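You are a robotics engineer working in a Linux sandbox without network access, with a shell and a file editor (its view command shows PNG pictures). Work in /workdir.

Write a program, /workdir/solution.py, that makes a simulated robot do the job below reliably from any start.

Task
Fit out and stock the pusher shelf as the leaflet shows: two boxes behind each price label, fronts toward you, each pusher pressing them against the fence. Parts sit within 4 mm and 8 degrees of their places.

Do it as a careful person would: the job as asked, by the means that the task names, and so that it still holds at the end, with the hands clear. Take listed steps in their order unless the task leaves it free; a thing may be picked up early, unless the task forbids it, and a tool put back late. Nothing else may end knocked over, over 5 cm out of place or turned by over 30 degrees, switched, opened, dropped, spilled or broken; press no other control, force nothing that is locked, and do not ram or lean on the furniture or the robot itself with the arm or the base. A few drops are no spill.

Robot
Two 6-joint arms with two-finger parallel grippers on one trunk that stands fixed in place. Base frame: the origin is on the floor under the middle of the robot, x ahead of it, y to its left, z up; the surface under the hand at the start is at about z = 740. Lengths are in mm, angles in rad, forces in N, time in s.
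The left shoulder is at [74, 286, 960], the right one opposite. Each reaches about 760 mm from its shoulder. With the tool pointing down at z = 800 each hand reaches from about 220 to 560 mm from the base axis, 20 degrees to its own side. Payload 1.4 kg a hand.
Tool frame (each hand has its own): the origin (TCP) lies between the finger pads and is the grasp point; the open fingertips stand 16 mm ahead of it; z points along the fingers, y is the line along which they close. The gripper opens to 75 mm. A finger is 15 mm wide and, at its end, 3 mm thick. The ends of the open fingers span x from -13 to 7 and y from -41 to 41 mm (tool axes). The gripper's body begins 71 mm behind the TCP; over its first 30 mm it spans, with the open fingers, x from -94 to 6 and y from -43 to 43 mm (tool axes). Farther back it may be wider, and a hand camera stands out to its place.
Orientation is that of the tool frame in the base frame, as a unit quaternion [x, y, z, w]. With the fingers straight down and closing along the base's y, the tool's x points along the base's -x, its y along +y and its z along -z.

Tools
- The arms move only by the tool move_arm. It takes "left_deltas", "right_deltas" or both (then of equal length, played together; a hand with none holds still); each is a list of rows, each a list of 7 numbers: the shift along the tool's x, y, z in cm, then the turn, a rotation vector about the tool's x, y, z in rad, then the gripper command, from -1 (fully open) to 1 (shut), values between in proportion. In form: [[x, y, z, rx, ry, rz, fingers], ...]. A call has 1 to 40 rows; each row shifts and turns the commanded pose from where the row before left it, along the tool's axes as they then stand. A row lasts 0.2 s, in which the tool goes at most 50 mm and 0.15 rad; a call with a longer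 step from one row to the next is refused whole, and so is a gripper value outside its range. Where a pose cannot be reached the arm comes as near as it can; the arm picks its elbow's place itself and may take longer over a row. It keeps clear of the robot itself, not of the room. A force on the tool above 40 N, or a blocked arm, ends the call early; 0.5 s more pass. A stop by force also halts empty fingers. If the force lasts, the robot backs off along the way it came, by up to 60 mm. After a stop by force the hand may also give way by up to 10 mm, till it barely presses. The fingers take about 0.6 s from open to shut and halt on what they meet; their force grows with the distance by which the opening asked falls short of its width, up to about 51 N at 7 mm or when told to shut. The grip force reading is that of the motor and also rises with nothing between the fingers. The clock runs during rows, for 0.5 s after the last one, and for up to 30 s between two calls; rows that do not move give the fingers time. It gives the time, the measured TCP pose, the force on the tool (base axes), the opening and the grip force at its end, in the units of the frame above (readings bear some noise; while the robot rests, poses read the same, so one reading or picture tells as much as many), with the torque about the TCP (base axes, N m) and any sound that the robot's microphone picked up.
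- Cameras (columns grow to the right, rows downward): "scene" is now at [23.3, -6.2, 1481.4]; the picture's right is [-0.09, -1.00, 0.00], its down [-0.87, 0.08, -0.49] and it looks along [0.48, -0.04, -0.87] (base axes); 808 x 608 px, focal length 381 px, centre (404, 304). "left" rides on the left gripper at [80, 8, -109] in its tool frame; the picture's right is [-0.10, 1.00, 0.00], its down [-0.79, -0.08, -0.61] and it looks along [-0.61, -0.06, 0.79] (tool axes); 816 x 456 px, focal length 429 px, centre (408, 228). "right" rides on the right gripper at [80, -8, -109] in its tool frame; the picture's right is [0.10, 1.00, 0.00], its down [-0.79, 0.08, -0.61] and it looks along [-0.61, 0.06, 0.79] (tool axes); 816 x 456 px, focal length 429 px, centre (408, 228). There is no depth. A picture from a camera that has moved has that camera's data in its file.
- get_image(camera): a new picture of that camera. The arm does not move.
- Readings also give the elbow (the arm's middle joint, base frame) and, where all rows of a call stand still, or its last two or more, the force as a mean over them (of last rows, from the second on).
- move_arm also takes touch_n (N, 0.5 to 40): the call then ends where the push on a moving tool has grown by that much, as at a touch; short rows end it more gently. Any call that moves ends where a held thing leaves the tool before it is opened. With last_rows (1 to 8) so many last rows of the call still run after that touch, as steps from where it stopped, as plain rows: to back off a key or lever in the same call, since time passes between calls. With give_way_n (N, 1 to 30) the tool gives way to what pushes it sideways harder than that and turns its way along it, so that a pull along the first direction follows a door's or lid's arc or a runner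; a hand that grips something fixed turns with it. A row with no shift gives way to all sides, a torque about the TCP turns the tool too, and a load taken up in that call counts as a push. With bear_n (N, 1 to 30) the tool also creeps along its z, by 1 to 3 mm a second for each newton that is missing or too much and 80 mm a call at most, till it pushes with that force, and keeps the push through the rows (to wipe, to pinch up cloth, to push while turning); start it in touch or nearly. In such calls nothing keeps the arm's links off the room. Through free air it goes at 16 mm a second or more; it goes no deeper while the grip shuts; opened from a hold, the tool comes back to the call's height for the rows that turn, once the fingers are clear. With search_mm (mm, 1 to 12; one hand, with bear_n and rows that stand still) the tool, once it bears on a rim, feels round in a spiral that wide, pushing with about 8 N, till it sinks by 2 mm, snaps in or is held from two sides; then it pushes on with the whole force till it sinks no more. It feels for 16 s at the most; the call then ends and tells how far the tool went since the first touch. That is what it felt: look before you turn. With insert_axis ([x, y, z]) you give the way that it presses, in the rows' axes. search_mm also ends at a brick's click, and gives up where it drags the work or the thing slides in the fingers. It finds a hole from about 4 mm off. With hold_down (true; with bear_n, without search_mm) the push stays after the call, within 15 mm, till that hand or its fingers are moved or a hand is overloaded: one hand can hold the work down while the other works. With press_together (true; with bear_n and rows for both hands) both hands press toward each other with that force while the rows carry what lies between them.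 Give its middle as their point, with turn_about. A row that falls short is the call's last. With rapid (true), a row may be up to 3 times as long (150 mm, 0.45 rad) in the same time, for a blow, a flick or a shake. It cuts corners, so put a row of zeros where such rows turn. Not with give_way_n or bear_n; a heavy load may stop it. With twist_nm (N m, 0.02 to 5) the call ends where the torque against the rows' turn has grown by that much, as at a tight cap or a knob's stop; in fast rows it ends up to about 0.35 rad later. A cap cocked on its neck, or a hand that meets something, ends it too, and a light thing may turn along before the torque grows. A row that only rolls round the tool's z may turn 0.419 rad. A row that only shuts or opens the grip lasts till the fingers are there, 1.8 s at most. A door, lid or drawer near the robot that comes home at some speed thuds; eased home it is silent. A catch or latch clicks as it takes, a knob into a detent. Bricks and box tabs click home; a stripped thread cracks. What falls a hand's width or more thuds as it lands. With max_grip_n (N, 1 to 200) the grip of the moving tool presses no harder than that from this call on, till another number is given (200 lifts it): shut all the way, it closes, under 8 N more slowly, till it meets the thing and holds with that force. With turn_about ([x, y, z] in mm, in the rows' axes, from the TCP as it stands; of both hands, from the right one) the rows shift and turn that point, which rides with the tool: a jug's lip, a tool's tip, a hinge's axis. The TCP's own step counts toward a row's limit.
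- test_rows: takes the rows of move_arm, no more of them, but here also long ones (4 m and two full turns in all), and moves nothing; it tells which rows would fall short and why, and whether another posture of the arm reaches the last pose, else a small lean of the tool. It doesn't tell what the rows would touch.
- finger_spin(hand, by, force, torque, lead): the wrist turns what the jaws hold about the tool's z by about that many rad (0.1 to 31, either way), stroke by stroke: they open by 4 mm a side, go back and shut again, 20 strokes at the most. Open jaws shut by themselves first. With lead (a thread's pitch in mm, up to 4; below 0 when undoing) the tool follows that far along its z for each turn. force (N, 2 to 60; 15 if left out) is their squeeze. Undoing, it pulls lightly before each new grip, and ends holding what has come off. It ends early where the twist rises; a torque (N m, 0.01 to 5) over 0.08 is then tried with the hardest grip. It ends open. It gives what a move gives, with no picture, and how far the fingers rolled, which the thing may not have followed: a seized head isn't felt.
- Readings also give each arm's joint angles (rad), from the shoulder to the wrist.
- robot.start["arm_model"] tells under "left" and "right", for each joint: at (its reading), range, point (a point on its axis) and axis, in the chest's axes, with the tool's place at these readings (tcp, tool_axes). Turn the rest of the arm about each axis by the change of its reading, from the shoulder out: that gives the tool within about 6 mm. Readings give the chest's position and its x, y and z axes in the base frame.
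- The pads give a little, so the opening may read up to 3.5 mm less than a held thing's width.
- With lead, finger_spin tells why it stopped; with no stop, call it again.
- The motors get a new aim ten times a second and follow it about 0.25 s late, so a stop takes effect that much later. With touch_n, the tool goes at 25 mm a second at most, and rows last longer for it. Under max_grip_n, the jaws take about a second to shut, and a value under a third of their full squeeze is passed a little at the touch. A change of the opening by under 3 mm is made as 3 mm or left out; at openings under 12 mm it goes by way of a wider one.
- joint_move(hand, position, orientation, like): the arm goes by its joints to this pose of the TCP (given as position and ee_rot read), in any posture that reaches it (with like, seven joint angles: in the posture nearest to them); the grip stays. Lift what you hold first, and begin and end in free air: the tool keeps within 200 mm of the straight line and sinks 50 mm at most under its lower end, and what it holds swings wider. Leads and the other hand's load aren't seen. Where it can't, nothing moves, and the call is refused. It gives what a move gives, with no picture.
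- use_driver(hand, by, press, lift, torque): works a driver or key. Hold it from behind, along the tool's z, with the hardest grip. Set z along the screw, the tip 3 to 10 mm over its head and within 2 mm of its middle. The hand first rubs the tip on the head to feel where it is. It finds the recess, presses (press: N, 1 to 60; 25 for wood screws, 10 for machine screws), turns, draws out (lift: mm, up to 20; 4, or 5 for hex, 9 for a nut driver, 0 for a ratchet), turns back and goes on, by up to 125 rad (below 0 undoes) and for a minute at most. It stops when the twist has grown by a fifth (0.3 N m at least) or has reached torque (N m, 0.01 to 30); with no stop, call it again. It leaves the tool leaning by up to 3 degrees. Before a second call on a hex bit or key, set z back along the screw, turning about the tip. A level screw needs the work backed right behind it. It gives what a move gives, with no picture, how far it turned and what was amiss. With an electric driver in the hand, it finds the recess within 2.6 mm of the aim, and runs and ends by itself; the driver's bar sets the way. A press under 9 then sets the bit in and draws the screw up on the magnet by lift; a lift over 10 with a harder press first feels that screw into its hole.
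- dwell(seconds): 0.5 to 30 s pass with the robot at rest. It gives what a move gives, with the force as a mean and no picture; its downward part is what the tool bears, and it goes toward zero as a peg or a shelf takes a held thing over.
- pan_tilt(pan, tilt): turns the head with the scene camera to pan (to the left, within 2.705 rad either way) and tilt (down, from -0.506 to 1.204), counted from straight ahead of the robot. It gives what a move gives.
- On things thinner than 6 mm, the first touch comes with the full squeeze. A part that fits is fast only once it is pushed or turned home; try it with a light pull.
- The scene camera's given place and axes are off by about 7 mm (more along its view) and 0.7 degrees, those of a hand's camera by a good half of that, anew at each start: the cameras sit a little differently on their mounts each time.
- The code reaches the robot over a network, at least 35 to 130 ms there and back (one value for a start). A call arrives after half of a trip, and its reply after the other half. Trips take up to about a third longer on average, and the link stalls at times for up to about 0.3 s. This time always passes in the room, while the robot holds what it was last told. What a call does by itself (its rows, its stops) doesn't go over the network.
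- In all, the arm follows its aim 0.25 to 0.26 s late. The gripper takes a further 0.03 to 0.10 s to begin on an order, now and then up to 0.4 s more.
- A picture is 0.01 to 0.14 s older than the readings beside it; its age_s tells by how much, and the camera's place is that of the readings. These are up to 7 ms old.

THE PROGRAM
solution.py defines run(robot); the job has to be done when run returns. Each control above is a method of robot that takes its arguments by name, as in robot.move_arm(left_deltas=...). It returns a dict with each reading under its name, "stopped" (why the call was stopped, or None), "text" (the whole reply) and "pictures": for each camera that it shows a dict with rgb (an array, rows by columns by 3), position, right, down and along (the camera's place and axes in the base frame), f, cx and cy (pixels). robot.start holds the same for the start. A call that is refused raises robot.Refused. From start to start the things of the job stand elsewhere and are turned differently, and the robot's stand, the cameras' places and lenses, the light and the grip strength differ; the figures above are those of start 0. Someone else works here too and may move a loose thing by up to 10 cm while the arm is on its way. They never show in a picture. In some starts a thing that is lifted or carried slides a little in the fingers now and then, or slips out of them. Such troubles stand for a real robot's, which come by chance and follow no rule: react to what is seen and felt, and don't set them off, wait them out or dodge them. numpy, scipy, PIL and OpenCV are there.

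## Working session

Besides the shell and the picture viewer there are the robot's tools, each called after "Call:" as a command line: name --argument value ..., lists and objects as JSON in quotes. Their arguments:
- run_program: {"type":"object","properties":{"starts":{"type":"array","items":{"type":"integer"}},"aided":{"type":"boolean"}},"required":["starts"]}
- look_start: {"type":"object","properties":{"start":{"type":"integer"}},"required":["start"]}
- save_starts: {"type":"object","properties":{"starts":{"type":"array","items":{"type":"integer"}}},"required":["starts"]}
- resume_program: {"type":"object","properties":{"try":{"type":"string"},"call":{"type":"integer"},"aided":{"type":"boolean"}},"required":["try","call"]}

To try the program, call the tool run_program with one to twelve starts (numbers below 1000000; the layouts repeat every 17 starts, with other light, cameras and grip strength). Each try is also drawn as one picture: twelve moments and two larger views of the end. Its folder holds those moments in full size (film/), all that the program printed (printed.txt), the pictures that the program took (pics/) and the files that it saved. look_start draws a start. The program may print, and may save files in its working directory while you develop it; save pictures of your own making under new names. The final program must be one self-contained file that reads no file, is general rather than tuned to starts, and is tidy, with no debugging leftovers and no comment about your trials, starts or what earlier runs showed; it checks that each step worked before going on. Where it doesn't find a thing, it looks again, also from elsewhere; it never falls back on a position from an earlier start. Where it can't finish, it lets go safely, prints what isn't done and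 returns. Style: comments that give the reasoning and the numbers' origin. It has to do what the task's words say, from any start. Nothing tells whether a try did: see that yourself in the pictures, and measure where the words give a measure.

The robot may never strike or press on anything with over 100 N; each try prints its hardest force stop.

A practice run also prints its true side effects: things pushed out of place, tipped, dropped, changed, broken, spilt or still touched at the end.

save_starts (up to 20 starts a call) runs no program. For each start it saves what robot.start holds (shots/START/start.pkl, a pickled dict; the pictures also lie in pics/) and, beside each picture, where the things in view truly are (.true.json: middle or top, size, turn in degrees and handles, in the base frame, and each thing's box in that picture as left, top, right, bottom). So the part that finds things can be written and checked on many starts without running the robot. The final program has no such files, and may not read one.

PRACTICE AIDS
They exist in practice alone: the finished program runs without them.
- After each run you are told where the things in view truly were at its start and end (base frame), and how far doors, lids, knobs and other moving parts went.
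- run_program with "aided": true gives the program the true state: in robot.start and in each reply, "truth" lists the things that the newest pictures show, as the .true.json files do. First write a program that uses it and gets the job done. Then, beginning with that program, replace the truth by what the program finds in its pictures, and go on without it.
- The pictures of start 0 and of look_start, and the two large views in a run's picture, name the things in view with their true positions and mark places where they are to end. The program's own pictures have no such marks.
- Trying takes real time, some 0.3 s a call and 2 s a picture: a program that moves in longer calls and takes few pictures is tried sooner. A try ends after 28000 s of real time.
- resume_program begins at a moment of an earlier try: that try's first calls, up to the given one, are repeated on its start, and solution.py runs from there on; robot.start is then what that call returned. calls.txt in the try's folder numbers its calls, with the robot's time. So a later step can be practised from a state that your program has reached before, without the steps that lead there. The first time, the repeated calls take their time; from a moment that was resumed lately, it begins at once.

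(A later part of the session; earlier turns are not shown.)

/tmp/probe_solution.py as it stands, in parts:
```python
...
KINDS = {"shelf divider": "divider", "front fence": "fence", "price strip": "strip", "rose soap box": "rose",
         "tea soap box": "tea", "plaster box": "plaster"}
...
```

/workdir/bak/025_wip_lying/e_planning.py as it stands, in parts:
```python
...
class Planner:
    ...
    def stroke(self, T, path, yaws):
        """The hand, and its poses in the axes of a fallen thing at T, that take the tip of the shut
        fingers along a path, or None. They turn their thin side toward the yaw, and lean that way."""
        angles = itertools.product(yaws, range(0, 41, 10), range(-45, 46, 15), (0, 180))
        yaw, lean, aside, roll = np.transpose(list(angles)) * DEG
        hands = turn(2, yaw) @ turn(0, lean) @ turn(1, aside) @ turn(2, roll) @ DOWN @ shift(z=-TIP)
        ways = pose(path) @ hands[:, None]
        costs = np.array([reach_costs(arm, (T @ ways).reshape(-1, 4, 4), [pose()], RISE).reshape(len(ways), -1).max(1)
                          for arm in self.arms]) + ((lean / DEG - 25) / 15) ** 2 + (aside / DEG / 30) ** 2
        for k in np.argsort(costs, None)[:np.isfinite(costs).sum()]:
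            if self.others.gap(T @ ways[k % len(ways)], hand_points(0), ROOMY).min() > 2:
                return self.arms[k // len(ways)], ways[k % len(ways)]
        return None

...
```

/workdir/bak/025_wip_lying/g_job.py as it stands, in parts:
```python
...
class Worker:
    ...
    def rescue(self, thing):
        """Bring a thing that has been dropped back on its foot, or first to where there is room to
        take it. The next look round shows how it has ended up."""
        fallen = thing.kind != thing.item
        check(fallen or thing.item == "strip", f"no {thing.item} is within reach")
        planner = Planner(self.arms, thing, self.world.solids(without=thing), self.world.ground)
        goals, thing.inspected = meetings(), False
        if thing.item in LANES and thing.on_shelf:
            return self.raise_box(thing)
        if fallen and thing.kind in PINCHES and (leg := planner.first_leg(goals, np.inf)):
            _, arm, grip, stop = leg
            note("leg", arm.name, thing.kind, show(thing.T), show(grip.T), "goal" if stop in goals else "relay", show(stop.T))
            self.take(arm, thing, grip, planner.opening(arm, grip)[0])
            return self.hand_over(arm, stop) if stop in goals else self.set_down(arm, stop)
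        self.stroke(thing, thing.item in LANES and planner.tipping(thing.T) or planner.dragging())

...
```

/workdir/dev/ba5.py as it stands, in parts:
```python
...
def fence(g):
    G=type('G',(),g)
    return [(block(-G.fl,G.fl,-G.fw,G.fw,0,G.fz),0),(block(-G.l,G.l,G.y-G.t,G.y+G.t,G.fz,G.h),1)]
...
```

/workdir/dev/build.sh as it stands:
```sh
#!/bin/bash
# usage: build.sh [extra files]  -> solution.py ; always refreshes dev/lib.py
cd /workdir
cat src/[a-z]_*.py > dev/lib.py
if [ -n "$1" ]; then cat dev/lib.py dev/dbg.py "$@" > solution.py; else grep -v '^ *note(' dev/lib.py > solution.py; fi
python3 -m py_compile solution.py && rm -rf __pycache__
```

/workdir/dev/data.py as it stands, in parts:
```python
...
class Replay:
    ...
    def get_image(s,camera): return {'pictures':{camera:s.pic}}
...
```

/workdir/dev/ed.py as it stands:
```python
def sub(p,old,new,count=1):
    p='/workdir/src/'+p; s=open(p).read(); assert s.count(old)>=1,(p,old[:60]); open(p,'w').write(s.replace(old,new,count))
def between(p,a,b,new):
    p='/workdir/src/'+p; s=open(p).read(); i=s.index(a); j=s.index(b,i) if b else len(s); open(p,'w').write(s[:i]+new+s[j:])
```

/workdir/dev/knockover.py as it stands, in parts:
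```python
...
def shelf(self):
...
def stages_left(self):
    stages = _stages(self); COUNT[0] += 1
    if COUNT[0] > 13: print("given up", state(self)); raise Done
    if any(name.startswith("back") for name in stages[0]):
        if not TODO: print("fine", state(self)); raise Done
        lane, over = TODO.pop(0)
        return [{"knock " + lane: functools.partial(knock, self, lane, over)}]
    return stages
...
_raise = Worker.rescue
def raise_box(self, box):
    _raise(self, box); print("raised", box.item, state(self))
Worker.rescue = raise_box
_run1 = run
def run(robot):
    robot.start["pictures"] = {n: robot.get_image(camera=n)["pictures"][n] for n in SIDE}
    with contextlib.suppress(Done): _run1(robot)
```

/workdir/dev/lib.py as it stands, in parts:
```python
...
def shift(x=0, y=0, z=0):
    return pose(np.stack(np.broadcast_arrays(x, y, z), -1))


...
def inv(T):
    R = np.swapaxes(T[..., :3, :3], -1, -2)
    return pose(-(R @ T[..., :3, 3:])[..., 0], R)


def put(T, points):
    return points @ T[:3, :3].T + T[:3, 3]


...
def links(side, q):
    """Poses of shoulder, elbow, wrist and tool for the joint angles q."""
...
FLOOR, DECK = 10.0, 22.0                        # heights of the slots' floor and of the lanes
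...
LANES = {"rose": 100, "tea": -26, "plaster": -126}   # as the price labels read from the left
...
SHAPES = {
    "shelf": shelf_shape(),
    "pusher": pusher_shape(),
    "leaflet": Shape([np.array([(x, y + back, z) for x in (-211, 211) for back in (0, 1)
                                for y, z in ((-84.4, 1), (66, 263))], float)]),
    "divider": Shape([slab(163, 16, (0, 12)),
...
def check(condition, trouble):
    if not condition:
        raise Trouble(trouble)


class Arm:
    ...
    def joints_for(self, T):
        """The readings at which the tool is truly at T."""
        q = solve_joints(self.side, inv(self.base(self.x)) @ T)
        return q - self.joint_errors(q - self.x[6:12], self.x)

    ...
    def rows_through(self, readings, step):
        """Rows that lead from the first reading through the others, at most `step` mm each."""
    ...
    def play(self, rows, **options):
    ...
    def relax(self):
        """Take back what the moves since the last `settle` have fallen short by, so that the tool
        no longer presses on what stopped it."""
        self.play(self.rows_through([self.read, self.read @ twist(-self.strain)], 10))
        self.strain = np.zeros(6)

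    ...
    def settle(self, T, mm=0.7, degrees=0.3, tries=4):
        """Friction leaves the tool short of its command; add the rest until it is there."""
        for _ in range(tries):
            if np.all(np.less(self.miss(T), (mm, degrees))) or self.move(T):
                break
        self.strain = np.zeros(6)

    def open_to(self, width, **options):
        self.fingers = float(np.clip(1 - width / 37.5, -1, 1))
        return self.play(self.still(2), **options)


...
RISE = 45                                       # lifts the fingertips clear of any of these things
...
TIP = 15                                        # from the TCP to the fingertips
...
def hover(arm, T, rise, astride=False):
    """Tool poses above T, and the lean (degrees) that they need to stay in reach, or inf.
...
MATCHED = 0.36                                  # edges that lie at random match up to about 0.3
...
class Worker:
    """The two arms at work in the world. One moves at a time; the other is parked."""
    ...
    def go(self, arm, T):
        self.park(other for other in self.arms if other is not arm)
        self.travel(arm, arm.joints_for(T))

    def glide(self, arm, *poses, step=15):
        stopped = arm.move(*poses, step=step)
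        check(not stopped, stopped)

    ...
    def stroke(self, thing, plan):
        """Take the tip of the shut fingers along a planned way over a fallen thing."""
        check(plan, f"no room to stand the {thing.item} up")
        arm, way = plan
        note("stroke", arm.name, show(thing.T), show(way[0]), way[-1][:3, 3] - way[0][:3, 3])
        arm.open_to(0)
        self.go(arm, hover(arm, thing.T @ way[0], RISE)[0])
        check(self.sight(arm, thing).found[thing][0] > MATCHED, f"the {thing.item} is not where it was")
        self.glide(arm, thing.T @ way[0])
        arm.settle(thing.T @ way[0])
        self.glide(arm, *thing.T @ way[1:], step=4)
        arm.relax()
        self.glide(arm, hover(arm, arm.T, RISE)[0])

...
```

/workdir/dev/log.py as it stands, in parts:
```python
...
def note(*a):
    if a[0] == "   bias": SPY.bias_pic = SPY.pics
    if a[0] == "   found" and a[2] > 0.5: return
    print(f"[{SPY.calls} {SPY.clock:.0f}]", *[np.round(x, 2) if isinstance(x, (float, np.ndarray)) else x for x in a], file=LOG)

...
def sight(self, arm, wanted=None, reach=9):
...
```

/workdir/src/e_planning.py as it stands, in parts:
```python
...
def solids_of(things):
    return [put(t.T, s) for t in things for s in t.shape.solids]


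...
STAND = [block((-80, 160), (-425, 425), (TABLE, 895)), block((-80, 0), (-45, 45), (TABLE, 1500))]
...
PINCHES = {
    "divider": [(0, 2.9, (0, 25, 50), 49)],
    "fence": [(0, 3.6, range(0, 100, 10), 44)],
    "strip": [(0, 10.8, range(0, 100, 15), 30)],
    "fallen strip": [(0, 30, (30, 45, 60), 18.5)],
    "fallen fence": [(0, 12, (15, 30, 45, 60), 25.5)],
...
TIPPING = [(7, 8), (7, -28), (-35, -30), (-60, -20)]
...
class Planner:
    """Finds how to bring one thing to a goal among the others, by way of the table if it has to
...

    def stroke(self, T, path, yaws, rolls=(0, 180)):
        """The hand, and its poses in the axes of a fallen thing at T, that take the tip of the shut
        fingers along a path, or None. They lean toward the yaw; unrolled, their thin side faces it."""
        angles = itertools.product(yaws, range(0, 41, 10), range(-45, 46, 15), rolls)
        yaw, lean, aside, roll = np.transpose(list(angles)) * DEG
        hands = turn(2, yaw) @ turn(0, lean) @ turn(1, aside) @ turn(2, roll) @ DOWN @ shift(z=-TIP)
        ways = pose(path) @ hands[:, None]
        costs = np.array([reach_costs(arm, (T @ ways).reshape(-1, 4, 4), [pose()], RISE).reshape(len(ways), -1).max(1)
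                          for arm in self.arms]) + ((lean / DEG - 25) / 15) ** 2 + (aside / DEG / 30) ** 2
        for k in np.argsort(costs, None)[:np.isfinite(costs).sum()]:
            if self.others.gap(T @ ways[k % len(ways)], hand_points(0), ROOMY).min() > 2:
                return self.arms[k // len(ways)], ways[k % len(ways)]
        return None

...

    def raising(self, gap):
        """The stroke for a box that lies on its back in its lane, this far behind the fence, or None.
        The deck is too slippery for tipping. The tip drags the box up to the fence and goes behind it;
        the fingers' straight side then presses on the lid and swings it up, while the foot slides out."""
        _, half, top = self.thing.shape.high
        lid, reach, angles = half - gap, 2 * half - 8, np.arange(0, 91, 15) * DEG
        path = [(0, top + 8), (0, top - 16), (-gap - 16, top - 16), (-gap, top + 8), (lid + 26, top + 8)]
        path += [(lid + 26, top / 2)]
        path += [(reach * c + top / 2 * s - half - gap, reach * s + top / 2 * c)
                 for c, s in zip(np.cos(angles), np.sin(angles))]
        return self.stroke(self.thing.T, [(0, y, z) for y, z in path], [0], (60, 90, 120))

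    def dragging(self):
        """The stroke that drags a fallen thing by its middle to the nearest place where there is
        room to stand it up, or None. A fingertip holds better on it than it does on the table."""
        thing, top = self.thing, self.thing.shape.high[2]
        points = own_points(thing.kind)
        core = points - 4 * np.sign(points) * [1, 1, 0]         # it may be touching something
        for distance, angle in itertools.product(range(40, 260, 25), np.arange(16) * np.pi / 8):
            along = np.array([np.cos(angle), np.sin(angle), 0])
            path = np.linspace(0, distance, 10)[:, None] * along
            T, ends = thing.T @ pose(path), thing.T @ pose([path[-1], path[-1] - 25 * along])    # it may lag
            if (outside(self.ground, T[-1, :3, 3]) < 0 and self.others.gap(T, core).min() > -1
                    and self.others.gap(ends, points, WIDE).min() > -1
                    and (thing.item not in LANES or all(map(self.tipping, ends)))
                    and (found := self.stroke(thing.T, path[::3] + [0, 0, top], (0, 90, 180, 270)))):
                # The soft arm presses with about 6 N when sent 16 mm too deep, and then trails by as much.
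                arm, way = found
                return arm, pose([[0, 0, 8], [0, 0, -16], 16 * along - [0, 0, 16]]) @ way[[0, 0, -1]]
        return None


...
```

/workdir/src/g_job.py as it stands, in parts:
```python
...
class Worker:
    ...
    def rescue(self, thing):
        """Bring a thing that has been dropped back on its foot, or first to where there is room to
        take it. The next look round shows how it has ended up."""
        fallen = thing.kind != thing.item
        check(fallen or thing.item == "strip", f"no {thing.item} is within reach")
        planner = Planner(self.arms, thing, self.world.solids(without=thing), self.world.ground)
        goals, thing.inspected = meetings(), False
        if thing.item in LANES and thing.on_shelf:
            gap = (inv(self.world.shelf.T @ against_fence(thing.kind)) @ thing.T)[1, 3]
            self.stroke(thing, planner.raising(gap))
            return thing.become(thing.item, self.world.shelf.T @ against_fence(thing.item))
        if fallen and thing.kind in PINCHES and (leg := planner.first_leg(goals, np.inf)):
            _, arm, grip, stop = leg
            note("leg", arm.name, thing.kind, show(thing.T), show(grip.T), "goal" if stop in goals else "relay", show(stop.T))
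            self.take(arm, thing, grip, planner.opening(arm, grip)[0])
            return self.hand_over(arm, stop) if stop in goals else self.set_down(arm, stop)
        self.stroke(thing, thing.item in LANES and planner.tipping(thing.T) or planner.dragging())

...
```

```bash
cd /workdir && grep -v "look\|bias\|rss\|RESTING\|TILTED" runs/067_start172/log.txt | cut -c1-200 | sed -n 18,110p; sed -n 660,720p runs/067_start172/calls.txt | cut -c1-200
```

```text
[52 990]    lone plaster 0.77 0.67 6.51
[52 990]    lone fallen plaster 0.77 0.3 81.68
[52 990] survey: pushers [np.float64(134.5), np.float64(134.5), np.float64(134.5)] missing []
[63 1004] STEP knock rose
[77 1031]    lone rose 0.59 0.52 36.99
[77 1031]    lone fallen rose 0.59 0.66 48.38
[77 1031]    lone tea 0.71 0.61 5.56
[77 1031]    lone fallen tea 0.71 0.34 44.09
[77 1031]    lone plaster 0.77 0.67 6.52
[77 1031]    lone fallen plaster 0.77 0.29 81.52
[77 1031] survey: pushers [np.float64(134.5), np.float64(134.5), np.float64(134.5)] missing []
[77 1031] STEP front rose box
[77 1031] stroke left [444.4 159.5 762.    0.    0.  -89.5] [  -0.    -5.1   64.1  169.7   17.2 -121.6] [  0.   -44.78  24.  ]
[95 1070]    lone rose 0.52 0.5 14.19
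[95 1070]    lone fallen rose 0.52 0.34 57.42
[95 1070]    lone tea 0.74 0.64 5.39
[95 1070]    lone fallen tea 0.74 0.33 44.73
[95 1070]    lone plaster 0.78 0.67 6.08
[95 1070]    lone fallen plaster 0.78 0.32 54.19
[95 1070]   OFF rose None true-est [ -4.3  22.1 -20. ] dyaw 0.9 tilt 90 (est 0)
[95 1070] survey: pushers [np.float64(134.5), np.float64(134.5), np.float64(134.5)] missing []
[98 1075] STEP front rose box
[101 1080]    lone rose 0.53 0.5 13.94
[101 1080]    lone fallen rose 0.53 0.35 57.62
[101 1080]    lone tea 0.74 0.65 5.35
[101 1080]    lone fallen tea 0.74 0.33 44.45
[101 1080]    lone plaster 0.78 0.67 6.34
[101 1080]    lone fallen plaster 0.78 0.32 54.78
[101 1080]   OFF rose front rose box true-est [ -2.3  22.9 -19.8] dyaw 0.2 tilt 90 (est 0)
[101 1080] survey: pushers [np.float64(134.5), np.float64(134.5), np.float64(134.5)] missing []
[101 1080] STEP knock tea
[114 1103]    lone rose 0.55 0.56 14.24
[114 1103]    lone fallen rose 0.56 0.5 37.88
[114 1103]    lone tea 0.65 0.68 54.2
[114 1103]    lone fallen tea 0.68 0.42 58.03
[114 1103]    lone plaster 0.78 0.68 6.36
[114 1103]    lone fallen plaster 0.78 0.3 81.57
[114 1103]   OFF rose None true-est [ -4.3   9.8 -20. ] dyaw -0.9 tilt 90 (est 0)
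[114 1103] survey: pushers [np.float64(134.5), np.float64(134.5), np.float64(134.5)] missing []
[114 1103] STEP front tea box
[114 1103] leg left tea [451.1  34.9 762.    0.    0.  -89.1] [  0.   0.  66. 180.  10. 180.] 0 goal [403.5  33.1 762.    0.    0.  -89.6]
[124 1119]    at grip [-0.17  0.17 -0.36  0.03  0.02 -0.27] 0.59
[131 1126]    slide [-0.04  0.03 -0.03] 0.11 0.88
[138 1134]    slide [-0.02  0.   -0.01] 0.04 0.87
[138 1134] peck -8 0 [-7.74 -0.68 42.09 -6.64 -0.97 58.17]
[143 1140]    slide [-0.01 -0.01 -0.03] 0.06 0.89
[143 1140] levelled [ 2.67  0.01 38.72  2.67  0.32 38.61] False
[150 1148]    slide [ 0.06 -0.05  0.03] 0.11 0.89
[150 1148] down [-0.23  0.67 -0.39 -0.23  0.04 -0.07]
[154 1152] placed [ 0.9  -0.28  0.35  0.71 -0.01 -0.66] 0.79
[157 1159]    lone rose 0.63 0.49 13.91
[157 1159]    lone fallen rose 0.63 0.35 57.02
[157 1159]    lone tea 0.75 0.67 4.53
[157 1159]    lone fallen tea 0.75 0.27 45.44
[157 1159]    lone plaster 0.78 0.68 6.45
[157 1159]    lone fallen plaster 0.78 0.27 81.5
[157 1159]   OFF rose None true-est [ -4.5  10.1 -20. ] dyaw -0.9 tilt 90 (est 0)
[157 1159] survey: pushers [np.float64(134.5), np.float64(134.5), np.float64(134.5)] missing []
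[157 1159] STEP front rose box
[158 1159]    lone rose 0.64 0.49 13.91
[158 1159]    lone fallen rose 0.64 0.35 56.84
[158 1159]    lone tea 0.76 0.68 4.57
[158 1159]    lone fallen tea 0.76 0.28 45.23
[158 1159]    lone plaster 0.79 0.67 6.26
[158 1159]    lone fallen plaster 0.79 0.27 81.54
[158 1159]   OFF rose front rose box true-est [ -4.5  10.1 -20. ] dyaw -0.9 tilt 90 (est 0)
[158 1159] survey: pushers [np.float64(134.5), np.float64(134.5), np.float64(134.5)] missing []
[158 1159] STEP knock tea
[172 1187]    lone rose 0.66 0.57 14.02
[172 1187]    lone fallen rose 0.66 0.36 57.12
[172 1187]    lone tea 0.68 0.57 42.39
[172 1187]    lone fallen tea 0.68 0.63 50.06
[172 1187]    lone plaster 0.76 0.64 6.15
[172 1187]    lone fallen plaster 0.76 0.31 81.64
[172 1187]   OFF rose front rose box true-est [ -4.8  10.1 -20.1] dyaw -0.9 tilt 90 (est 0)
[172 1187]   OFF tea front tea box true-est [ -3.9  43.4 -20.7] dyaw -0.5 tilt 90 (est 0)
[172 1187] survey: pushers [np.float64(134.5), np.float64(134.5), np.float64(134.5)] missing []
[172 1187] STEP knock plaster
[186 1219]    lone rose 0.63 0.54 13.89
[186 1219]    lone fallen rose 0.63 0.36 57.1
[186 1219]    lone tea 0.68 0.57 40.55
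[186 1219]    lone fallen tea 0.68 0.6 49.96
[186 1219]    lone plaster 0.51 0.51 20.35
[186 1219]    lone fallen plaster 0.51 0.68 44.19
[186 1219]   OFF rose front rose box true-est [ -5.   10.1 -20.1] dyaw -0.9 tilt 90 (est 0)
[186 1219]   OFF tea front tea box true-est [ -4.7  42.4 -20. ] dyaw -0.3 tilt 90 (est 0)
[186 1219] survey: pushers [np.float64(134.5), np.float64(134.5), np.float64(134.5)] missing []
[186 1219] STEP front plaster box
[186 1219] stroke right [441.9 -67.2 762.    0.    0.  -89.6] [  -0.    -7.5   61.  -180.    30.   -90. ] [  0.   -41.59  34.  ]
[204 1258]    lone rose 0.63 0.53 14.05
[204 1258]    lone fallen rose 0.63 0.36 57.1
[204 1258]    lone tea 0.62 0.0 86.37
[204 1258]    lone fallen tea 0.62 0.61 50.01
660 999.6 s move_arm
661 999.7 s get_image
662 1002.8 s move_arm
663 1003.6 s move_arm
664 1003.6 s get_image
665 1008.5 s move_arm
666 1013.1 s move_arm
667 1013.9 s move_arm
668 1013.9 s get_image
669 1016.4 s move_arm
670 1017.8 s move_arm
671 1019.1 s move_arm
672 1023.5 s move_arm
673 1024.9 s move_arm
674 1029.5 s move_arm
675 1030.3 s move_arm
676 1031.1 s move_arm
677 1031.1 s get_image
678 1031.2 s get_image
679 1034.8 s move_arm
680 1038.0 s move_arm
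681 1038.7 s move_arm
682 1038.8 s get_image
683 1041.3 s move_arm
684 1042.1 s move_arm
685 1042.8 s move_arm
686 1043.6 s move_arm
687 1044.4 s move_arm
688 1053.0 s move_arm
689 1061.6 s move_arm
690 1063.5 s move_arm
691 1064.3 s move_arm
692 1065.7 s move_arm
693 1068.7 s move_arm
694 1069.5 s move_arm
695 1069.5 s get_image
696 1069.6 s get_image
697 1074.3 s move_arm
698 1075.0 s move_arm
699 1075.1 s get_image
700 1078.8 s move_arm
701 1079.6 s move_arm
702 1079.7 s get_image
703 1082.8 s move_arm
704 1087.3 s move_arm
705 1088.1 s move_arm
706 1088.2 s get_image
707 1090.3 s move_arm
708 1091.6 s move_arm
709 1092.8 s move_arm
710 1096.6 s move_arm
711 1098.0 s move_arm
712 1102.5 s move_arm
713 1103.3 s move_arm
714 1103.3 s get_image
715 1103.4 s get_image
716 1107.1 s move_arm
717 1111.7 s move_arm
718 1112.5 s move_arm
719 1113.2 s move_arm
720 1113.3 s get_image
```

```bash
cd /workdir && cat >> dev/knockover.py <<'EOF'
_stroke = Worker.stroke
def stroke(self, thing, plan):
    check(plan, "no plan")
    arm, way = plan
    arm.open_to(0)
    self.go(arm, hover(arm, thing.T @ way[0], RISE)[0])
    check(self.sight(arm, thing).found[thing][0] > MATCHED, f"the {thing.item} is not where it was")
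    self.glide(arm, thing.T @ way[0])
    arm.settle(thing.T @ way[0])
    S = self.world.shelf.T @ shift(0, LANES[thing.item], DECK)
    for T in thing.T @ way[1:]:
        self.glide(arm, T, step=4)
        self.robot.get_image(camera=arm.name)
        f = SPY.frame @ S
        tr = [(round(t["centre"][0] - f[0, 3]), round(t["centre"][2] - 762), t["tilt"]) for t in SPY.truth if KINDS.get(t["name"]) == thing.item and abs(t["centre"][1] - f[1, 3]) < 30]
        note("   way", put(inv(S) @ T, np.array([0, 0, TIP])), put(inv(S) @ arm.T, np.array([0, 0, TIP])), tr, "pic", SPY.calls)
    arm.relax()
    self.glide(arm, hover(arm, arm.T, RISE)[0])
Worker.stroke = stroke
EOF
sed -i 's/^TODO = .*/TODO = [("rose", 1), ("plaster", 1)]/; s/COUNT\[0\] > 13/COUNT[0] > 4/' dev/knockover.py; dev/build.sh dev/log.py dev/knockover.py
```

```text
(no output)
```

Call:
resume_program --try "046_start172" --call 599 --aided true

```text
start 172: the program ran to its end; ended at 1161 s after 182 calls; force stops 1, the hardest at 40 N; side effects: none; picture: runs/068_start172/film.png
truly, at the start (base frame, mm): shelf divider middle [434.0, -164.0, 773.0], turned -87.0 degrees; shelf divider middle [300.0, -256.0, 773.0], turned -102.0 degrees; shelf divider middle [502.0, -287.0, 773.0], turned -92.0 degrees; shelf divider middle [508.0, -402.0, 773.0], turned -114.0 degrees; front fence middle [295.0, 124.0, 763.0], turned -87.0 degrees; rose soap box middle [269.0, 379.0, 781.0], turned -89.0 degrees; rose soap box middle [441.0, 330.0, 781.0], turned -83.0 degrees; tea soap box middle [359.0, 316.0, 781.0], turned -88.0 degrees; tea soap box middle [553.0, 352.0, 781.0], turned -92.0 degrees; plaster box middle [362.0, 482.0, 785.0], turned -91.0 degrees; plaster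 box middle [485.0, 474.0, 785.0], turned -94.0 degrees; price strip middle [235.0, -26.0, 755.0], turned -89.0 degrees; right pusher middle [406.0, -76.0, 788.0], slid to -0.0 (shut 0.0, open 135.0); left pusher middle [406.0, 150.0, 788.0], slid to -0.0 (shut 0.0, open 135.0); middle pusher middle [406.0, 24.0, 788.0], slid to -0.0 (shut 0.0, open 135.0); leaflet middle [737.0, -17.0, 873.0], turned -89.0 degrees
truly, at the end (base frame, mm): shelf divider middle [480.0, 213.0, 783.0], turned -90.0 degrees; shelf divider middle [480.0, -113.0, 783.0], turned -90.0 degrees; shelf divider middle [480.0, -39.0, 783.0], turned -90.0 degrees; shelf divider middle [480.0, 87.0, 783.0], turned -90.0 degrees; front fence middle [387.0, 50.0, 773.0], turned -90.0 degrees; rose soap box middle [269.0, 379.0, 781.0], turned -89.0 degrees; rose soap box middle [432.0, 152.0, 783.0], turned -91.0 degrees; tea soap box middle [339.0, 382.0, 781.0], turned -87.0 degrees; tea soap box middle [412.0, 25.0, 803.0], turned -89.0 degrees; plaster box middle [412.0, -79.0, 807.0], turned -90.0 degrees; plaster box middle [485.0, 474.0, 785.0], turned -94.0 degrees; price strip middle [365.0, 50.0, 765.0], turned -90.0 degrees
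truly, parts that move: right pusher slides from 0 (shut) to 135 (open) mm: -0 at the start, -0 to 134.5 on the way, 134.5 at the end; left pusher slides from 0 (shut) to 135 (open) mm: -0 at the start, -0 to 135 on the way, 134.5 at the end; middle pusher slides from 0 (shut) to 135 (open) mm: -0 at the start, -0 to 134.5 on the way, 134.5 at the end
knocked rose [('rose', 48, 103, 90), ('tea', 5, -25, 0), ('plaster', 5, -129, 0)]
front rose box: stopped in row 5 (left hand): the force on the tool passed its limit at 40 N (the readings are from after the stop); the commanded pose is now the measured one
raised rose [('rose', 37, 101, 90), ('tea', 5, -25, 0), ('plaster', 5, -129, 0)]
raised rose [('rose', 25, 102, 90), ('tea', 5, -25, 0), ('plaster', 5, -129, 0)]
given up [('rose', 25, 102, 90), ('tea', 5, -25, 0), ('plaster', 5, -129, 0)]
real 160 cpu 57 calls 180
```

```bash
cd /workdir && grep "way\|STEP\|fallen rose" runs/068_start172/log.txt | cut -c1-200; ls runs/068_start172/pics | tail -50 | tr '\n' ' '; cat dev/mont.py
```

```text
[6 879]    lone fallen rose 0.74 0.29 44.07
[49 983]    lone fallen rose 0.74 0.28 44.11
[58 994] STEP knock rose
[71 1020]    lone fallen rose 0.56 0.61 48.78
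[71 1020] STEP front rose box
[82 1034]    way [49.6   2.95 26.  ] [50.58  3.75 45.02] [(49, 21, 90)] pic 82
[84 1037]    way [ 8.42  2.79 26.  ] [47.38  0.13 44.58] [(49, 21, 90)] pic 84
[86 1038]    way [24.42  2.85 50.  ] [38.16 -2.19 44.65] [(42, 21, 90)] pic 86
[88 1042]    way [91.42  3.12 50.  ] [43.5   1.29 42.8 ] [(42, 21, 90)] pic 88
[90 1045]    way [91.42  3.12 21.  ] [46.37  3.3  40.31] [(43, 21, 90)] pic 90
[97 1054]    lone fallen rose 0.5 0.67 83.52
[97 1054] STEP front rose box
[109 1070]    way [83.72 -6.02 26.  ] [85.91 -6.48 45.2 ] [(84, 21, 90)] pic 109
[111 1074]    way [ 7.8  -5.93 26.  ] [ 65.07 -12.12  45.16] [(73, 21, 90)] pic 111
[113 1077]    way [23.8  -5.95 50.  ] [ 14.05 -11.39  45.27] [(24, 21, 90)] pic 113
[115 1082]    way [90.8  -6.03 50.  ] [20.88 -6.85 42.82] [(24, 21, 90)] pic 115
[117 1086]    way [90.8  -6.03 21.  ] [82.81 -0.72 41.66] [(84, 21, 90)] pic 117
[119 1088]    way [56.8  -5.99 21.  ] [79.93 -1.5  36.29] [(84, 21, 90)] pic 119
[121 1090]    way [59.71 -5.99 39.44] [79.6  -2.84 39.33] [(84, 21, 90)] pic 121
[123 1092]    way [57.38 -5.99 55.19] [78.95 -4.38 42.8 ] [(84, 21, 90)] pic 123
[125 1095]    way [49.97 -5.98 67.18] [66.22 -9.46 45.57] [(75, 21, 90)] pic 125
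[127 1098]    way [37.98 -5.97 74.59] [ 0.97 -0.94 51.78] [(38, 21, 90)] pic 127
[129 1100]    way [22.23 -5.95 76.91] [20.15 -6.77 77.9 ] [(38, 21, 90)] pic 129
[131 1102]    way [ 3.8  -5.92 74.  ] [ 5.41 -6.05 74.62] [(38, 21, 90)] pic 131
[139 1110]    lone fallen rose 0.53 0.67 38.05
[139 1110] STEP front rose box
[150 1124]    way [38.52  1.17 26.  ] [40.34  1.83 45.91] [(38, 21, 90)] pic 150
[152 1127]    way [ 8.09  2.32 26.  ] [37.88 -1.05 44.93] [(38, 21, 90)] pic 152
[154 1128]    way [24.07  1.71 50.  ] [36.75 -0.96 44.73] [(38, 21, 90)] pic 154
[156 1132]    way [91.03 -0.82 50.  ] [41.39  2.66 42.92] [(39, 21, 90)] pic 156
[158 1135]    way [91.03 -0.82 21.  ] [86.09  0.43 41.11] [(83, 21, 90)] pic 158
[160 1138]    way [57.05  0.47 21.  ] [83.22 -0.14 35.96] [(83, 21, 90)] pic 160
[162 1140]    way [59.96  0.36 39.44] [84.01 -1.24 40.82] [(83, 21, 90)] pic 162
[164 1142]    way [57.64  0.44 55.19] [81.44 -3.91 42.9 ] [(83, 21, 90)] pic 164
[166 1145]    way [50.23  0.72 67.18] [42.76 -2.61 44.99] [(45, 21, 90)] pic 166
[168 1147]    way [38.25  1.18 74.59] [-1.64 10.08 49.58] [(26, 21, 90)] pic 168
[170 1150]    way [22.51  1.77 76.91] [20.88  2.57 77.95] [(26, 21, 90)] pic 170
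[172 1151]    way [ 4.09  2.47 74.  ] [ 5.16  1.98 74.37] [(26, 21, 90)] pic 172
[179 1159]    lone fallen rose 0.56 0.37 58.12
775_left.json 775_left.png 777_left.json 777_left.png 779_left.json 779_left.png 781_left.json 781_left.png 783_left.json 783_left.png 785_left.json 785_left.png 787_left.json 787_left.png 795_scene.json 795_scene.png 796_scene.json 796_scene.png 800_left.json 800_left.png 807_left.json 807_left.png 809_left.json 809_left.png 811_left.json 811_left.png 813_left.json 813_left.png 815_left.json 815_left.png 817_left.json 817_left.png 819_left.json 819_left.png 821_left.json 821_left.png 823_left.json 823_left.png 825_left.json 825_left.png 827_left.json 827_left.png 829_left.json 829_left.png 835_scene.json 835_scene.png 836_scene.json 836_scene.png 837_scene.json 837_scene.png import pickle,sys,numpy as np
from PIL import Image,ImageDraw
def mont(ims,out='/tmp/a.png',cols=3,scale=1.0,labels=None):
    ims=[Image.fromarray(i) if isinstance(i,np.ndarray) else i for i in ims]
    ims=[i.resize((int(i.width*scale),int(i.height*scale)),Image.LANCZOS) for i in ims]
    w=max(i.width for i in ims);h=max(i.height for i in ims)
    W=Image.new('RGB',(w*min(cols,len(ims)),h*((len(ims)+cols-1)//cols)))
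    for k,i in enumerate(ims):
        W.paste(i,((k%cols)*w,(k//cols)*h))
        if labels: ImageDraw.Draw(W).text(((k%cols)*w+3,(k//cols)*h+3),str(labels[k]),fill=(255,255,0))
    W.save(out)
```

```bash
cd /workdir && python3 - <<'EOF'
exec(open('dev/ed.py').read())
s=open('dev/knockover.py').read()
s=s.replace('''    for T in thing.T @ way[1:]:
        self.glide(arm, T, step=4)
''','''    last = arm.read
    for T in thing.T @ way[1:]:
        R = links(arm.side, arm.joints_for(T))[3]
        arm.play(arm.rows_through([last, R], 4)); last = R
''').replace('''    arm.relax()
    self.glide(arm, hover(arm, arm.T, RISE)[0])
Worker.stroke''','''    self.glide(arm, hover(arm, arm.T, RISE)[0])
Worker.stroke''')
open('dev/knockover.py','w').write(s)
sub('e_planning.py','(-gap, top + 8), (lid + 26, top + 8)]','(-gap, top + 22), (lid + 26, top + 22)]')
EOF
dev/build.sh dev/log.py dev/knockover.py
```

```text
(no output)
```

Call:
resume_program --try "046_start172" --call 599 --aided true

```text
start 172: the program ran to its end; ended at 1102 s after 129 calls; force stops 0; side effects: none; picture: runs/069_start172/film.png
truly, at the start (base frame, mm): shelf divider middle [434.0, -164.0, 773.0], turned -87.0 degrees; shelf divider middle [300.0, -256.0, 773.0], turned -102.0 degrees; shelf divider middle [502.0, -287.0, 773.0], turned -92.0 degrees; shelf divider middle [508.0, -402.0, 773.0], turned -114.0 degrees; front fence middle [295.0, 124.0, 763.0], turned -87.0 degrees; rose soap box middle [269.0, 379.0, 781.0], turned -89.0 degrees; rose soap box middle [441.0, 330.0, 781.0], turned -83.0 degrees; tea soap box middle [359.0, 316.0, 781.0], turned -88.0 degrees; tea soap box middle [553.0, 352.0, 781.0], turned -92.0 degrees; plaster box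 middle [362.0, 482.0, 785.0], turned -91.0 degrees; plaster box middle [485.0, 474.0, 785.0], turned -94.0 degrees; price strip middle [235.0, -26.0, 755.0], turned -89.0 degrees; right pusher middle [406.0, -76.0, 788.0], slid to -0.0 (shut 0.0, open 135.0); left pusher middle [406.0, 150.0, 788.0], slid to -0.0 (shut 0.0, open 135.0); middle pusher middle [406.0, 24.0, 788.0], slid to -0.0 (shut 0.0, open 135.0); leaflet middle [737.0, -17.0, 873.0], turned -89.0 degrees
truly, at the end (base frame, mm): shelf divider middle [480.0, 213.0, 783.0], turned -90.0 degrees; shelf divider middle [480.0, -113.0, 783.0], turned -90.0 degrees; shelf divider middle [480.0, -39.0, 783.0], turned -90.0 degrees; shelf divider middle [480.0, 87.0, 783.0], turned -90.0 degrees; front fence middle [387.0, 50.0, 773.0], turned -90.0 degrees; rose soap box middle [269.0, 379.0, 781.0], turned -89.0 degrees; rose soap box middle [430.0, 153.0, 783.0], turned -90.0 degrees; tea soap box middle [339.0, 382.0, 781.0], turned -87.0 degrees; tea soap box middle [412.0, 25.0, 803.0], turned -89.0 degrees; plaster box middle [451.0, -78.0, 782.0], turned -90.0 degrees; plaster box middle [485.0, 474.0, 785.0], turned -94.0 degrees; price strip middle [365.0, 50.0, 765.0], turned -90.0 degrees
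truly, parts that move: right pusher slides from 0 (shut) to 135 (open) mm: -0 at the start, -0 to 134.5 on the way, 134.5 at the end; left pusher slides from 0 (shut) to 135 (open) mm: -0 at the start, -0 to 134.5 on the way, 134.5 at the end; middle pusher slides from 0 (shut) to 135 (open) mm: -0 at the start, -0 to 134.5 on the way, 134.5 at the end
knocked rose [('rose', 47, 103, 90), ('tea', 5, -25, 0), ('plaster', 5, -129, 0)]
raised rose [('rose', 23, 103, 90), ('tea', 5, -25, 0), ('plaster', 5, -129, 0)]
knocked plaster [('rose', 23, 103, 90), ('tea', 5, -25, 0), ('plaster', 44, -128, 90)]
given up [('rose', 23, 103, 90), ('tea', 5, -25, 0), ('plaster', 44, -128, 90)]
real 155 cpu 60 calls 127
```

```bash
cd /workdir && grep "way\|STEP\|fallen rose\|stroke" runs/069_start172/log.txt | cut -c1-200
```

```text
[6 879]    lone fallen rose 0.74 0.29 44.07
[50 984]    lone fallen rose 0.74 0.3 44.08
[60 996] STEP knock rose
[73 1022]    lone fallen rose 0.59 0.65 48.36
[73 1022] STEP front rose box
[85 1037]    way [48.43  2.87 26.  ] [50.12  2.92 45.89] [(48, 21, 90)] pic 85
[87 1040]    way [ 7.67  2.69 26.  ] [44.46 -1.5  47.09] [(47, 21, 90)] pic 87
[89 1042]    way [23.67  2.76 64.  ] [20.81  4.06 59.16] [(39, 21, 90)] pic 89
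[91 1047]    way [90.67  3.05 64.  ] [89.8   1.74 64.91] [(39, 21, 90)] pic 91
[93 1049]    way [90.67  3.05 21.  ] [96.51 -0.68 27.16] [(39, 21, 90)] pic 93
[95 1052]    way [56.67  2.9  21.  ] [79.95 -1.41 30.31] [(23, 22, 89)] pic 95
[97 1054]    way [59.58  2.92 39.44] [74.58  0.27 40.58] [(22, 24, 86)] pic 97
[99 1055]    way [57.25  2.91 55.19] [61.75  4.66 54.07] [(24, 21, 90)] pic 99
[101 1056]    way [49.84  2.87 67.18] [52.47  4.05 65.77] [(24, 21, 90)] pic 101
[103 1058]    way [37.85  2.82 74.59] [40.4  3.7 73.1] [(24, 21, 90)] pic 103
[105 1060]    way [22.1   2.75 76.91] [22.24  2.01 75.23] [(24, 21, 90)] pic 105
[107 1061]    way [ 3.67  2.68 74.  ] [ 3.95  1.92 72.76] [(24, 21, 90)] pic 107
[112 1066]    lone fallen rose 0.55 0.34 56.87
[112 1066] STEP front rose box
[113 1066]    lone fallen rose 0.68 0.34 57.06
[113 1066] STEP knock plaster
[126 1100]    lone fallen rose 0.67 0.33 56.88
```

```bash
cd /workdir && python3 - <<'EOF'
exec(open('dev/ed.py').read())
between('e_planning.py','    def raising(self, gap):','    def dragging(','''    def raising(self, gap):
        """The stroke for a box that lies on its back in its lane, this far before the pusher, or None.
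        Only right at the pusher has it room to tip; the fence then cuts the way outward short."""
        _, half, top = self.thing.shape.high
        path = [(25, 8), (25, -14), (41 + gap, -14)] if gap > 6 else [*TIPPING[:3], (-46, -20)]
        return self.stroke(self.thing.T, [(0, inward - half, top + up) for inward, up in path], [0])

''')
sub('e_planning.py','''yaws, rolls=(0, 180)):''','yaws):')
sub('e_planning.py','''They lean toward the yaw; unrolled, their thin side faces it."""''','''They turn their thin side toward the yaw, and lean that way."""''')
sub('e_planning.py','''range(-45, 46, 15), rolls)''','''range(-45, 46, 15), (0, 180))''')
between('g_job.py','''            gap = (inv(self.world.shelf.T @ against_fence''','''        if fallen and thing.kind in PINCHES''','''            return self.raise_box(thing)
''')
sub('g_job.py','''    def stroke(self, thing, plan):''','''    def raise_box(self, box):
        """Stand up a box that lies in its lane, or make room for that. The fingers may brush the fence."""
        world = self.world
        others = STAND + solids_of(t for t in world.things if t is not box and t.kind != "fence")
        gap = -put(inv(world.pushers[box.item].T) @ box.T, box.shape.corners)[:, 0].max() + SHAPES["pusher"].low[0]
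        self.stroke(box, Planner(self.arms, box, others, world.ground).raising(gap))

    def stroke(self, thing, plan):''')
s=open('dev/knockover.py').read()
s=s.replace('COUNT[0] > 4','COUNT[0] > 7')
open('dev/knockover.py','w').write(s)
EOF
dev/build.sh dev/log.py dev/knockover.py
```

```text
(no output)
```

Call:
resume_program --try "046_start172" --call 599 --aided true

```text
start 172: the program ran to its end; ended at 1195 s after 197 calls; force stops 0; side effects: none; picture: runs/070_start172/film.png
truly, at the start (base frame, mm): shelf divider middle [434.0, -164.0, 773.0], turned -87.0 degrees; shelf divider middle [300.0, -256.0, 773.0], turned -102.0 degrees; shelf divider middle [502.0, -287.0, 773.0], turned -92.0 degrees; shelf divider middle [508.0, -402.0, 773.0], turned -114.0 degrees; front fence middle [295.0, 124.0, 763.0], turned -87.0 degrees; rose soap box middle [269.0, 379.0, 781.0], turned -89.0 degrees; rose soap box middle [441.0, 330.0, 781.0], turned -83.0 degrees; tea soap box middle [359.0, 316.0, 781.0], turned -88.0 degrees; tea soap box middle [553.0, 352.0, 781.0], turned -92.0 degrees; plaster box middle [362.0, 482.0, 785.0], turned -91.0 degrees; plaster box middle [485.0, 474.0, 785.0], turned -94.0 degrees; price strip middle [235.0, -26.0, 755.0], turned -89.0 degrees; right pusher middle [406.0, -76.0, 788.0], slid to -0.0 (shut 0.0, open 135.0); left pusher middle [406.0, 150.0, 788.0], slid to -0.0 (shut 0.0, open 135.0); middle pusher middle [406.0, 24.0, 788.0], slid to -0.0 (shut 0.0, open 135.0); leaflet middle [737.0, -17.0, 873.0], turned -89.0 degrees
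truly, at the end (base frame, mm): shelf divider middle [480.0, 213.0, 783.0], turned -90.0 degrees; shelf divider middle [480.0, -113.0, 783.0], turned -90.0 degrees; shelf divider middle [480.0, -39.0, 783.0], turned -90.0 degrees; shelf divider middle [480.0, 87.0, 783.0], turned -90.0 degrees; front fence middle [387.0, 50.0, 773.0], turned -90.0 degrees; rose soap box middle [269.0, 379.0, 781.0], turned -89.0 degrees; rose soap box middle [489.0, 147.0, 783.0], turned -90.0 degrees; tea soap box middle [339.0, 382.0, 781.0], turned -87.0 degrees; tea soap box middle [412.0, 24.0, 803.0], turned -89.0 degrees; plaster box middle [412.0, -79.0, 807.0], turned -90.0 degrees; plaster box middle [485.0, 474.0, 785.0], turned -94.0 degrees; price strip middle [365.0, 50.0, 765.0], turned -90.0 degrees
truly, parts that move: right pusher slides from 0 (shut) to 135 (open) mm: -0 at the start, -0 to 134.5 on the way, 134.5 at the end; left pusher slides from 0 (shut) to 135 (open) mm: -0 at the start, -0 to 135 on the way, 134.6 at the end; middle pusher slides from 0 (shut) to 135 (open) mm: -0 at the start, -0 to 134.5 on the way, 134.5 at the end
knocked rose [('rose', 46, 101, 90), ('tea', 5, -25, 0), ('plaster', 5, -129, 0)]
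raised rose [('rose', 83, 97, 90), ('tea', 5, -25, 0), ('plaster', 5, -129, 0)]
raised rose [('rose', 66, 100, 90), ('tea', 5, -25, 0), ('plaster', 5, -129, 0)]
raised rose [('rose', 83, 97, 90), ('tea', 5, -25, 0), ('plaster', 5, -129, 0)]
raised rose [('rose', 77, 100, 90), ('tea', 5, -25, 0), ('plaster', 5, -129, 0)]
raised rose [('rose', 72, 100, 90), ('tea', 5, -26, 0), ('plaster', 5, -129, 0)]
raised rose [('rose', 82, 97, 90), ('tea', 5, -26, 0), ('plaster', 5, -129, 0)]
given up [('rose', 82, 97, 90), ('tea', 5, -26, 0), ('plaster', 5, -129, 0)]
real 192 cpu 75 calls 195
```

```bash
cd /workdir && grep "way\|STEP\|lone.* rose\|lone.* plas\|stroke" runs/070_start172/log.txt | cut -c1-200
```

```text
[6 879]    lone rose 0.74 0.63 5.81
[6 879]    lone fallen rose 0.74 0.29 44.07
[6 879]    lone plaster 0.76 0.66 6.61
[6 879]    lone fallen plaster 0.76 0.31 54.61
[50 988]    lone rose 0.74 0.64 6.04
[50 988]    lone fallen rose 0.74 0.3 44.1
[50 988]    lone plaster 0.77 0.67 6.5
[50 988]    lone fallen plaster 0.77 0.3 81.55
[59 1000] STEP knock rose
[74 1028]    lone rose 0.61 0.49 22.67
[74 1028]    lone fallen rose 0.61 0.73 46.0
[74 1028]    lone plaster 0.77 0.67 6.41
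[74 1028]    lone fallen plaster 0.77 0.29 81.42
[74 1028] STEP front rose box
[84 1043]    way [30.37  1.29 28.  ] [39.6  -1.5  45.66] [(55, 21, 90)] pic 84
[86 1046]    way [83.59  1.54 28.  ] [72.58 -2.13 44.79] [(84, 21, 90)] pic 86
[92 1054]    lone rose 0.5 0.51 70.54
[92 1054]    lone fallen rose 0.51 0.65 83.66
[92 1054]    lone plaster 0.77 0.67 6.42
[92 1054]    lone fallen plaster 0.77 0.29 81.44
[92 1054] STEP front rose box
[103 1070]    way [49.74  1.16 14.  ] [52.27  0.95 44.17] [(84, 21, 90)] pic 103
[105 1072]    way [ 7.74  1.24 12.  ] [48.99 -2.6  45.8 ] [(84, 21, 90)] pic 105
[107 1074]    way [-3.26  1.26 22.  ] [31.77 -3.49 46.66] [(72, 22, 88)] pic 107
[112 1081]    lone rose 0.53 0.5 56.41
[112 1081]    lone fallen rose 0.53 0.67 67.36
[112 1081]    lone plaster 0.77 0.66 6.48
[112 1081]    lone fallen plaster 0.77 0.3 81.5
[112 1081] STEP front rose box
[122 1096]    way [51.31 -0.58 28.  ] [60.7  -1.03 45.04] [(76, 21, 90)] pic 122
[124 1098]    way [80.88  1.55 28.  ] [70.1  -0.54 44.48] [(84, 21, 90)] pic 124
[129 1104]    lone rose 0.53 0.49 70.54
[129 1104]    lone fallen rose 0.53 0.68 83.47
[129 1104]    lone plaster 0.77 0.66 6.52
[129 1104]    lone fallen plaster 0.77 0.32 54.49
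[129 1104] STEP front rose box
[141 1122]    way [49.72  1.21 14.  ] [49.66  2.71 43.93] [(84, 21, 90)] pic 141
[143 1125]    way [ 7.72  1.08 12.  ] [46.45 -1.3  45.33] [(84, 21, 90)] pic 143
[145 1126]    way [-3.28  1.04 22.  ] [ 2.48  2.24 27.84] [(78, 21, 90)] pic 145
[151 1134]    lone rose 0.76 0.53 64.63
[151 1134]    lone fallen rose 0.76 0.66 78.12
[151 1134]    lone plaster 0.77 0.67 6.61
[151 1134]    lone fallen plaster 0.77 0.29 81.57
[154 1139] STEP front rose box
[164 1153]    way [44.4  -1.99 14.  ] [52.28 -3.49 44.27] [(84, 21, 90)] pic 164
[166 1156]    way [ 2.48 -4.58 12.  ] [46.44 -7.75 45.86] [(81, 21, 90)] pic 166
[168 1157]    way [-8.5  -5.26 22.  ] [ 21.38 -10.3   44.77] [(65, 32, 73)] pic 168
[173 1164]    lone rose 0.82 0.48 62.1
[173 1164]    lone fallen rose 0.82 0.67 73.73
[173 1164]    lone plaster 0.78 0.66 6.65
[173 1164]    lone fallen plaster 0.78 0.31 54.59
[176 1170] STEP front rose box
[187 1184]    way [57.37 -0.57 28.  ] [67.06 -3.87 45.4 ] [(82, 21, 90)] pic 187
[189 1186]    way [79.58  0.98 28.  ] [71.18 -2.2  44.78] [(84, 21, 90)] pic 189
[194 1193]    lone rose 0.53 0.48 70.21
[194 1193]    lone fallen rose 0.53 0.67 82.93
[194 1193]    lone plaster 0.78 0.66 6.65
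[194 1193]    lone fallen plaster 0.78 0.32 54.56
```

```bash
cd /workdir && python3 - <<'EOF'
exec(open('dev/ed.py').read())
sub('e_planning.py','[*TIPPING[:3], (-46, -20)]','[(6, 8), (6, -24), (-45, -28), (-62, -18), (-75, -2)]')
EOF
dev/build.sh dev/log.py dev/knockover.py
```

```text
(no output)
```

Call:
resume_program --try "046_start172" --call 599 --aided true

```text
start 172: the program ran to its end; ended at 1228 s after 223 calls; force stops 0; side effects: none; picture: runs/071_start172/film.png
truly, at the start (base frame, mm): shelf divider middle [434.0, -164.0, 773.0], turned -87.0 degrees; shelf divider middle [300.0, -256.0, 773.0], turned -102.0 degrees; shelf divider middle [502.0, -287.0, 773.0], turned -92.0 degrees; shelf divider middle [508.0, -402.0, 773.0], turned -114.0 degrees; front fence middle [295.0, 124.0, 763.0], turned -87.0 degrees; rose soap box middle [269.0, 379.0, 781.0], turned -89.0 degrees; rose soap box middle [441.0, 330.0, 781.0], turned -83.0 degrees; tea soap box middle [359.0, 316.0, 781.0], turned -88.0 degrees; tea soap box middle [553.0, 352.0, 781.0], turned -92.0 degrees; plaster box middle [362.0, 482.0, 785.0], turned -91.0 degrees; plaster box middle [485.0, 474.0, 785.0], turned -94.0 degrees; price strip middle [235.0, -26.0, 755.0], turned -89.0 degrees; right pusher middle [406.0, -76.0, 788.0], slid to -0.0 (shut 0.0, open 135.0); left pusher middle [406.0, 150.0, 788.0], slid to -0.0 (shut 0.0, open 135.0); middle pusher middle [406.0, 24.0, 788.0], slid to -0.0 (shut 0.0, open 135.0); leaflet middle [737.0, -17.0, 873.0], turned -89.0 degrees
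truly, at the end (base frame, mm): shelf divider middle [480.0, 213.0, 783.0], turned -90.0 degrees; shelf divider middle [480.0, -113.0, 783.0], turned -90.0 degrees; shelf divider middle [480.0, -39.0, 783.0], turned -90.0 degrees; shelf divider middle [480.0, 87.0, 783.0], turned -90.0 degrees; front fence middle [387.0, 50.0, 773.0], turned -90.0 degrees; rose soap box middle [269.0, 379.0, 781.0], turned -89.0 degrees; rose soap box middle [481.0, 150.0, 783.0], turned -86.0 degrees; tea soap box middle [339.0, 382.0, 781.0], turned -87.0 degrees; tea soap box middle [411.0, 25.0, 803.0], turned -89.0 degrees; plaster box middle [409.0, -79.0, 807.0], turned -90.0 degrees; plaster box middle [485.0, 474.0, 785.0], turned -94.0 degrees; price strip middle [365.0, 50.0, 765.0], turned -90.0 degrees
truly, parts that move: right pusher slides from 0 (shut) to 135 (open) mm: -0 at the start, -0 to 134.5 on the way, 134.5 at the end; left pusher slides from 0 (shut) to 135 (open) mm: -0 at the start, -0 to 135 on the way, 134.6 at the end; middle pusher slides from 0 (shut) to 135 (open) mm: -0 at the start, -0 to 134.5 on the way, 134.5 at the end
knocked rose [('rose', 42, 103, 90), ('tea', 5, -25, 0), ('plaster', 5, -129, 0)]
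raised rose [('rose', 83, 97, 90), ('tea', 5, -25, 0), ('plaster', 5, -129, 0)]
raised rose [('rose', 79, 98, 90), ('tea', 5, -25, 0), ('plaster', 4, -129, 0)]
raised rose [('rose', 75, 100, 90), ('tea', 4, -25, 0), ('plaster', 3, -129, 0)]
raised rose [('rose', 74, 100, 90), ('tea', 4, -25, 0), ('plaster', 2, -129, 0)]
raised rose [('rose', 74, 100, 90), ('tea', 4, -25, 0), ('plaster', 2, -129, 0)]
raised rose [('rose', 74, 100, 90), ('tea', 4, -25, 0), ('plaster', 2, -129, 0)]
given up [('rose', 74, 100, 90), ('tea', 4, -25, 0), ('plaster', 2, -129, 0)]
real 206 cpu 77 calls 221
```

```bash
cd /workdir && grep "way\|STEP\|stroke" runs/071_start172/log.txt | cut -c1-200
```

```text
[59 999] STEP knock rose
[72 1025] STEP front rose box
[83 1041]    way [27.    2.77 28.  ] [37.9  -1.14 45.3 ] [(52, 21, 90)] pic 83
[85 1044]    way [83.68  2.78 28.  ] [72.08 -1.28 44.32] [(84, 21, 90)] pic 85
[91 1052] STEP front rose box
[103 1069]    way [48.83 -3.46 18.  ] [49.61 -2.81 44.3 ] [(84, 21, 90)] pic 103
[105 1072]    way [-2.17 -3.34 14.  ] [42.72 -7.3  45.88] [(82, 23, 87)] pic 105
[107 1074]    way [-19.17  -3.3   24.  ] [-9.01 -3.51 26.7 ] [(80, 21, 90)] pic 107
[109 1076]    way [-32.17  -3.26  40.  ] [-27.91  -3.18  40.11] [(80, 21, 90)] pic 109
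[118 1089] STEP front rose box
[129 1103]    way [45.66 -2.12 18.  ] [48.93 -2.15 44.45] [(84, 21, 90)] pic 129
[131 1107]    way [-5.34 -2.73 14.  ] [34.74 -7.   45.51] [(76, 25, 85)] pic 131
[133 1108]    way [-22.34  -2.93  24.  ] [-10.69  -2.49  29.53] [(76, 21, 90)] pic 133
[135 1110]    way [-35.34  -3.08  40.  ] [-34.88  -2.69  41.18] [(76, 21, 90)] pic 135
[143 1122] STEP front rose box
[155 1138]    way [40.97 -2.01 18.  ] [51.49 -3.99 44.68] [(83, 21, 90)] pic 155
[157 1141]    way [-9.89 -5.8  14.  ] [-2.95 -6.59 20.18] [(75, 21, 90)] pic 157
[159 1143]    way [-26.84  -7.07  24.  ] [-12.85  -9.39  32.57] [(75, 21, 90)] pic 159
[161 1144]    way [-39.8   -8.03  40.  ] [-37.06  -7.89  41.89] [(75, 21, 90)] pic 161
[169 1157] STEP front rose box
[181 1172]    way [39.9  -2.02 18.  ] [50.61 -3.92 44.32] [(84, 21, 90)] pic 181
[183 1175]    way [-10.98  -5.59  14.  ] [ 1.31 -7.5  22.81] [(75, 21, 90)] pic 183
[185 1177]    way [-27.93  -6.78  24.  ] [-11.39  -9.11  30.1 ] [(75, 21, 90)] pic 185
[187 1179]    way [-40.9   -7.69  40.  ] [-38.7   -5.92  38.6 ] [(75, 21, 90)] pic 187
[195 1191] STEP front rose box
[204 1204]    way [40.46 -2.04 18.  ] [49.68 -3.05 44.32] [(83, 21, 90)] pic 204
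[206 1207]    way [-10.4   -5.87  14.  ] [-1.39 -5.45 18.74] [(75, 21, 90)] pic 206
[208 1209]    way [-27.35  -7.14  24.  ] [-12.25  -8.98  31.71] [(75, 21, 90)] pic 208
[210 1211]    way [-40.31  -8.12  40.  ] [-38.93  -7.64  39.95] [(75, 21, 90)] pic 210
```

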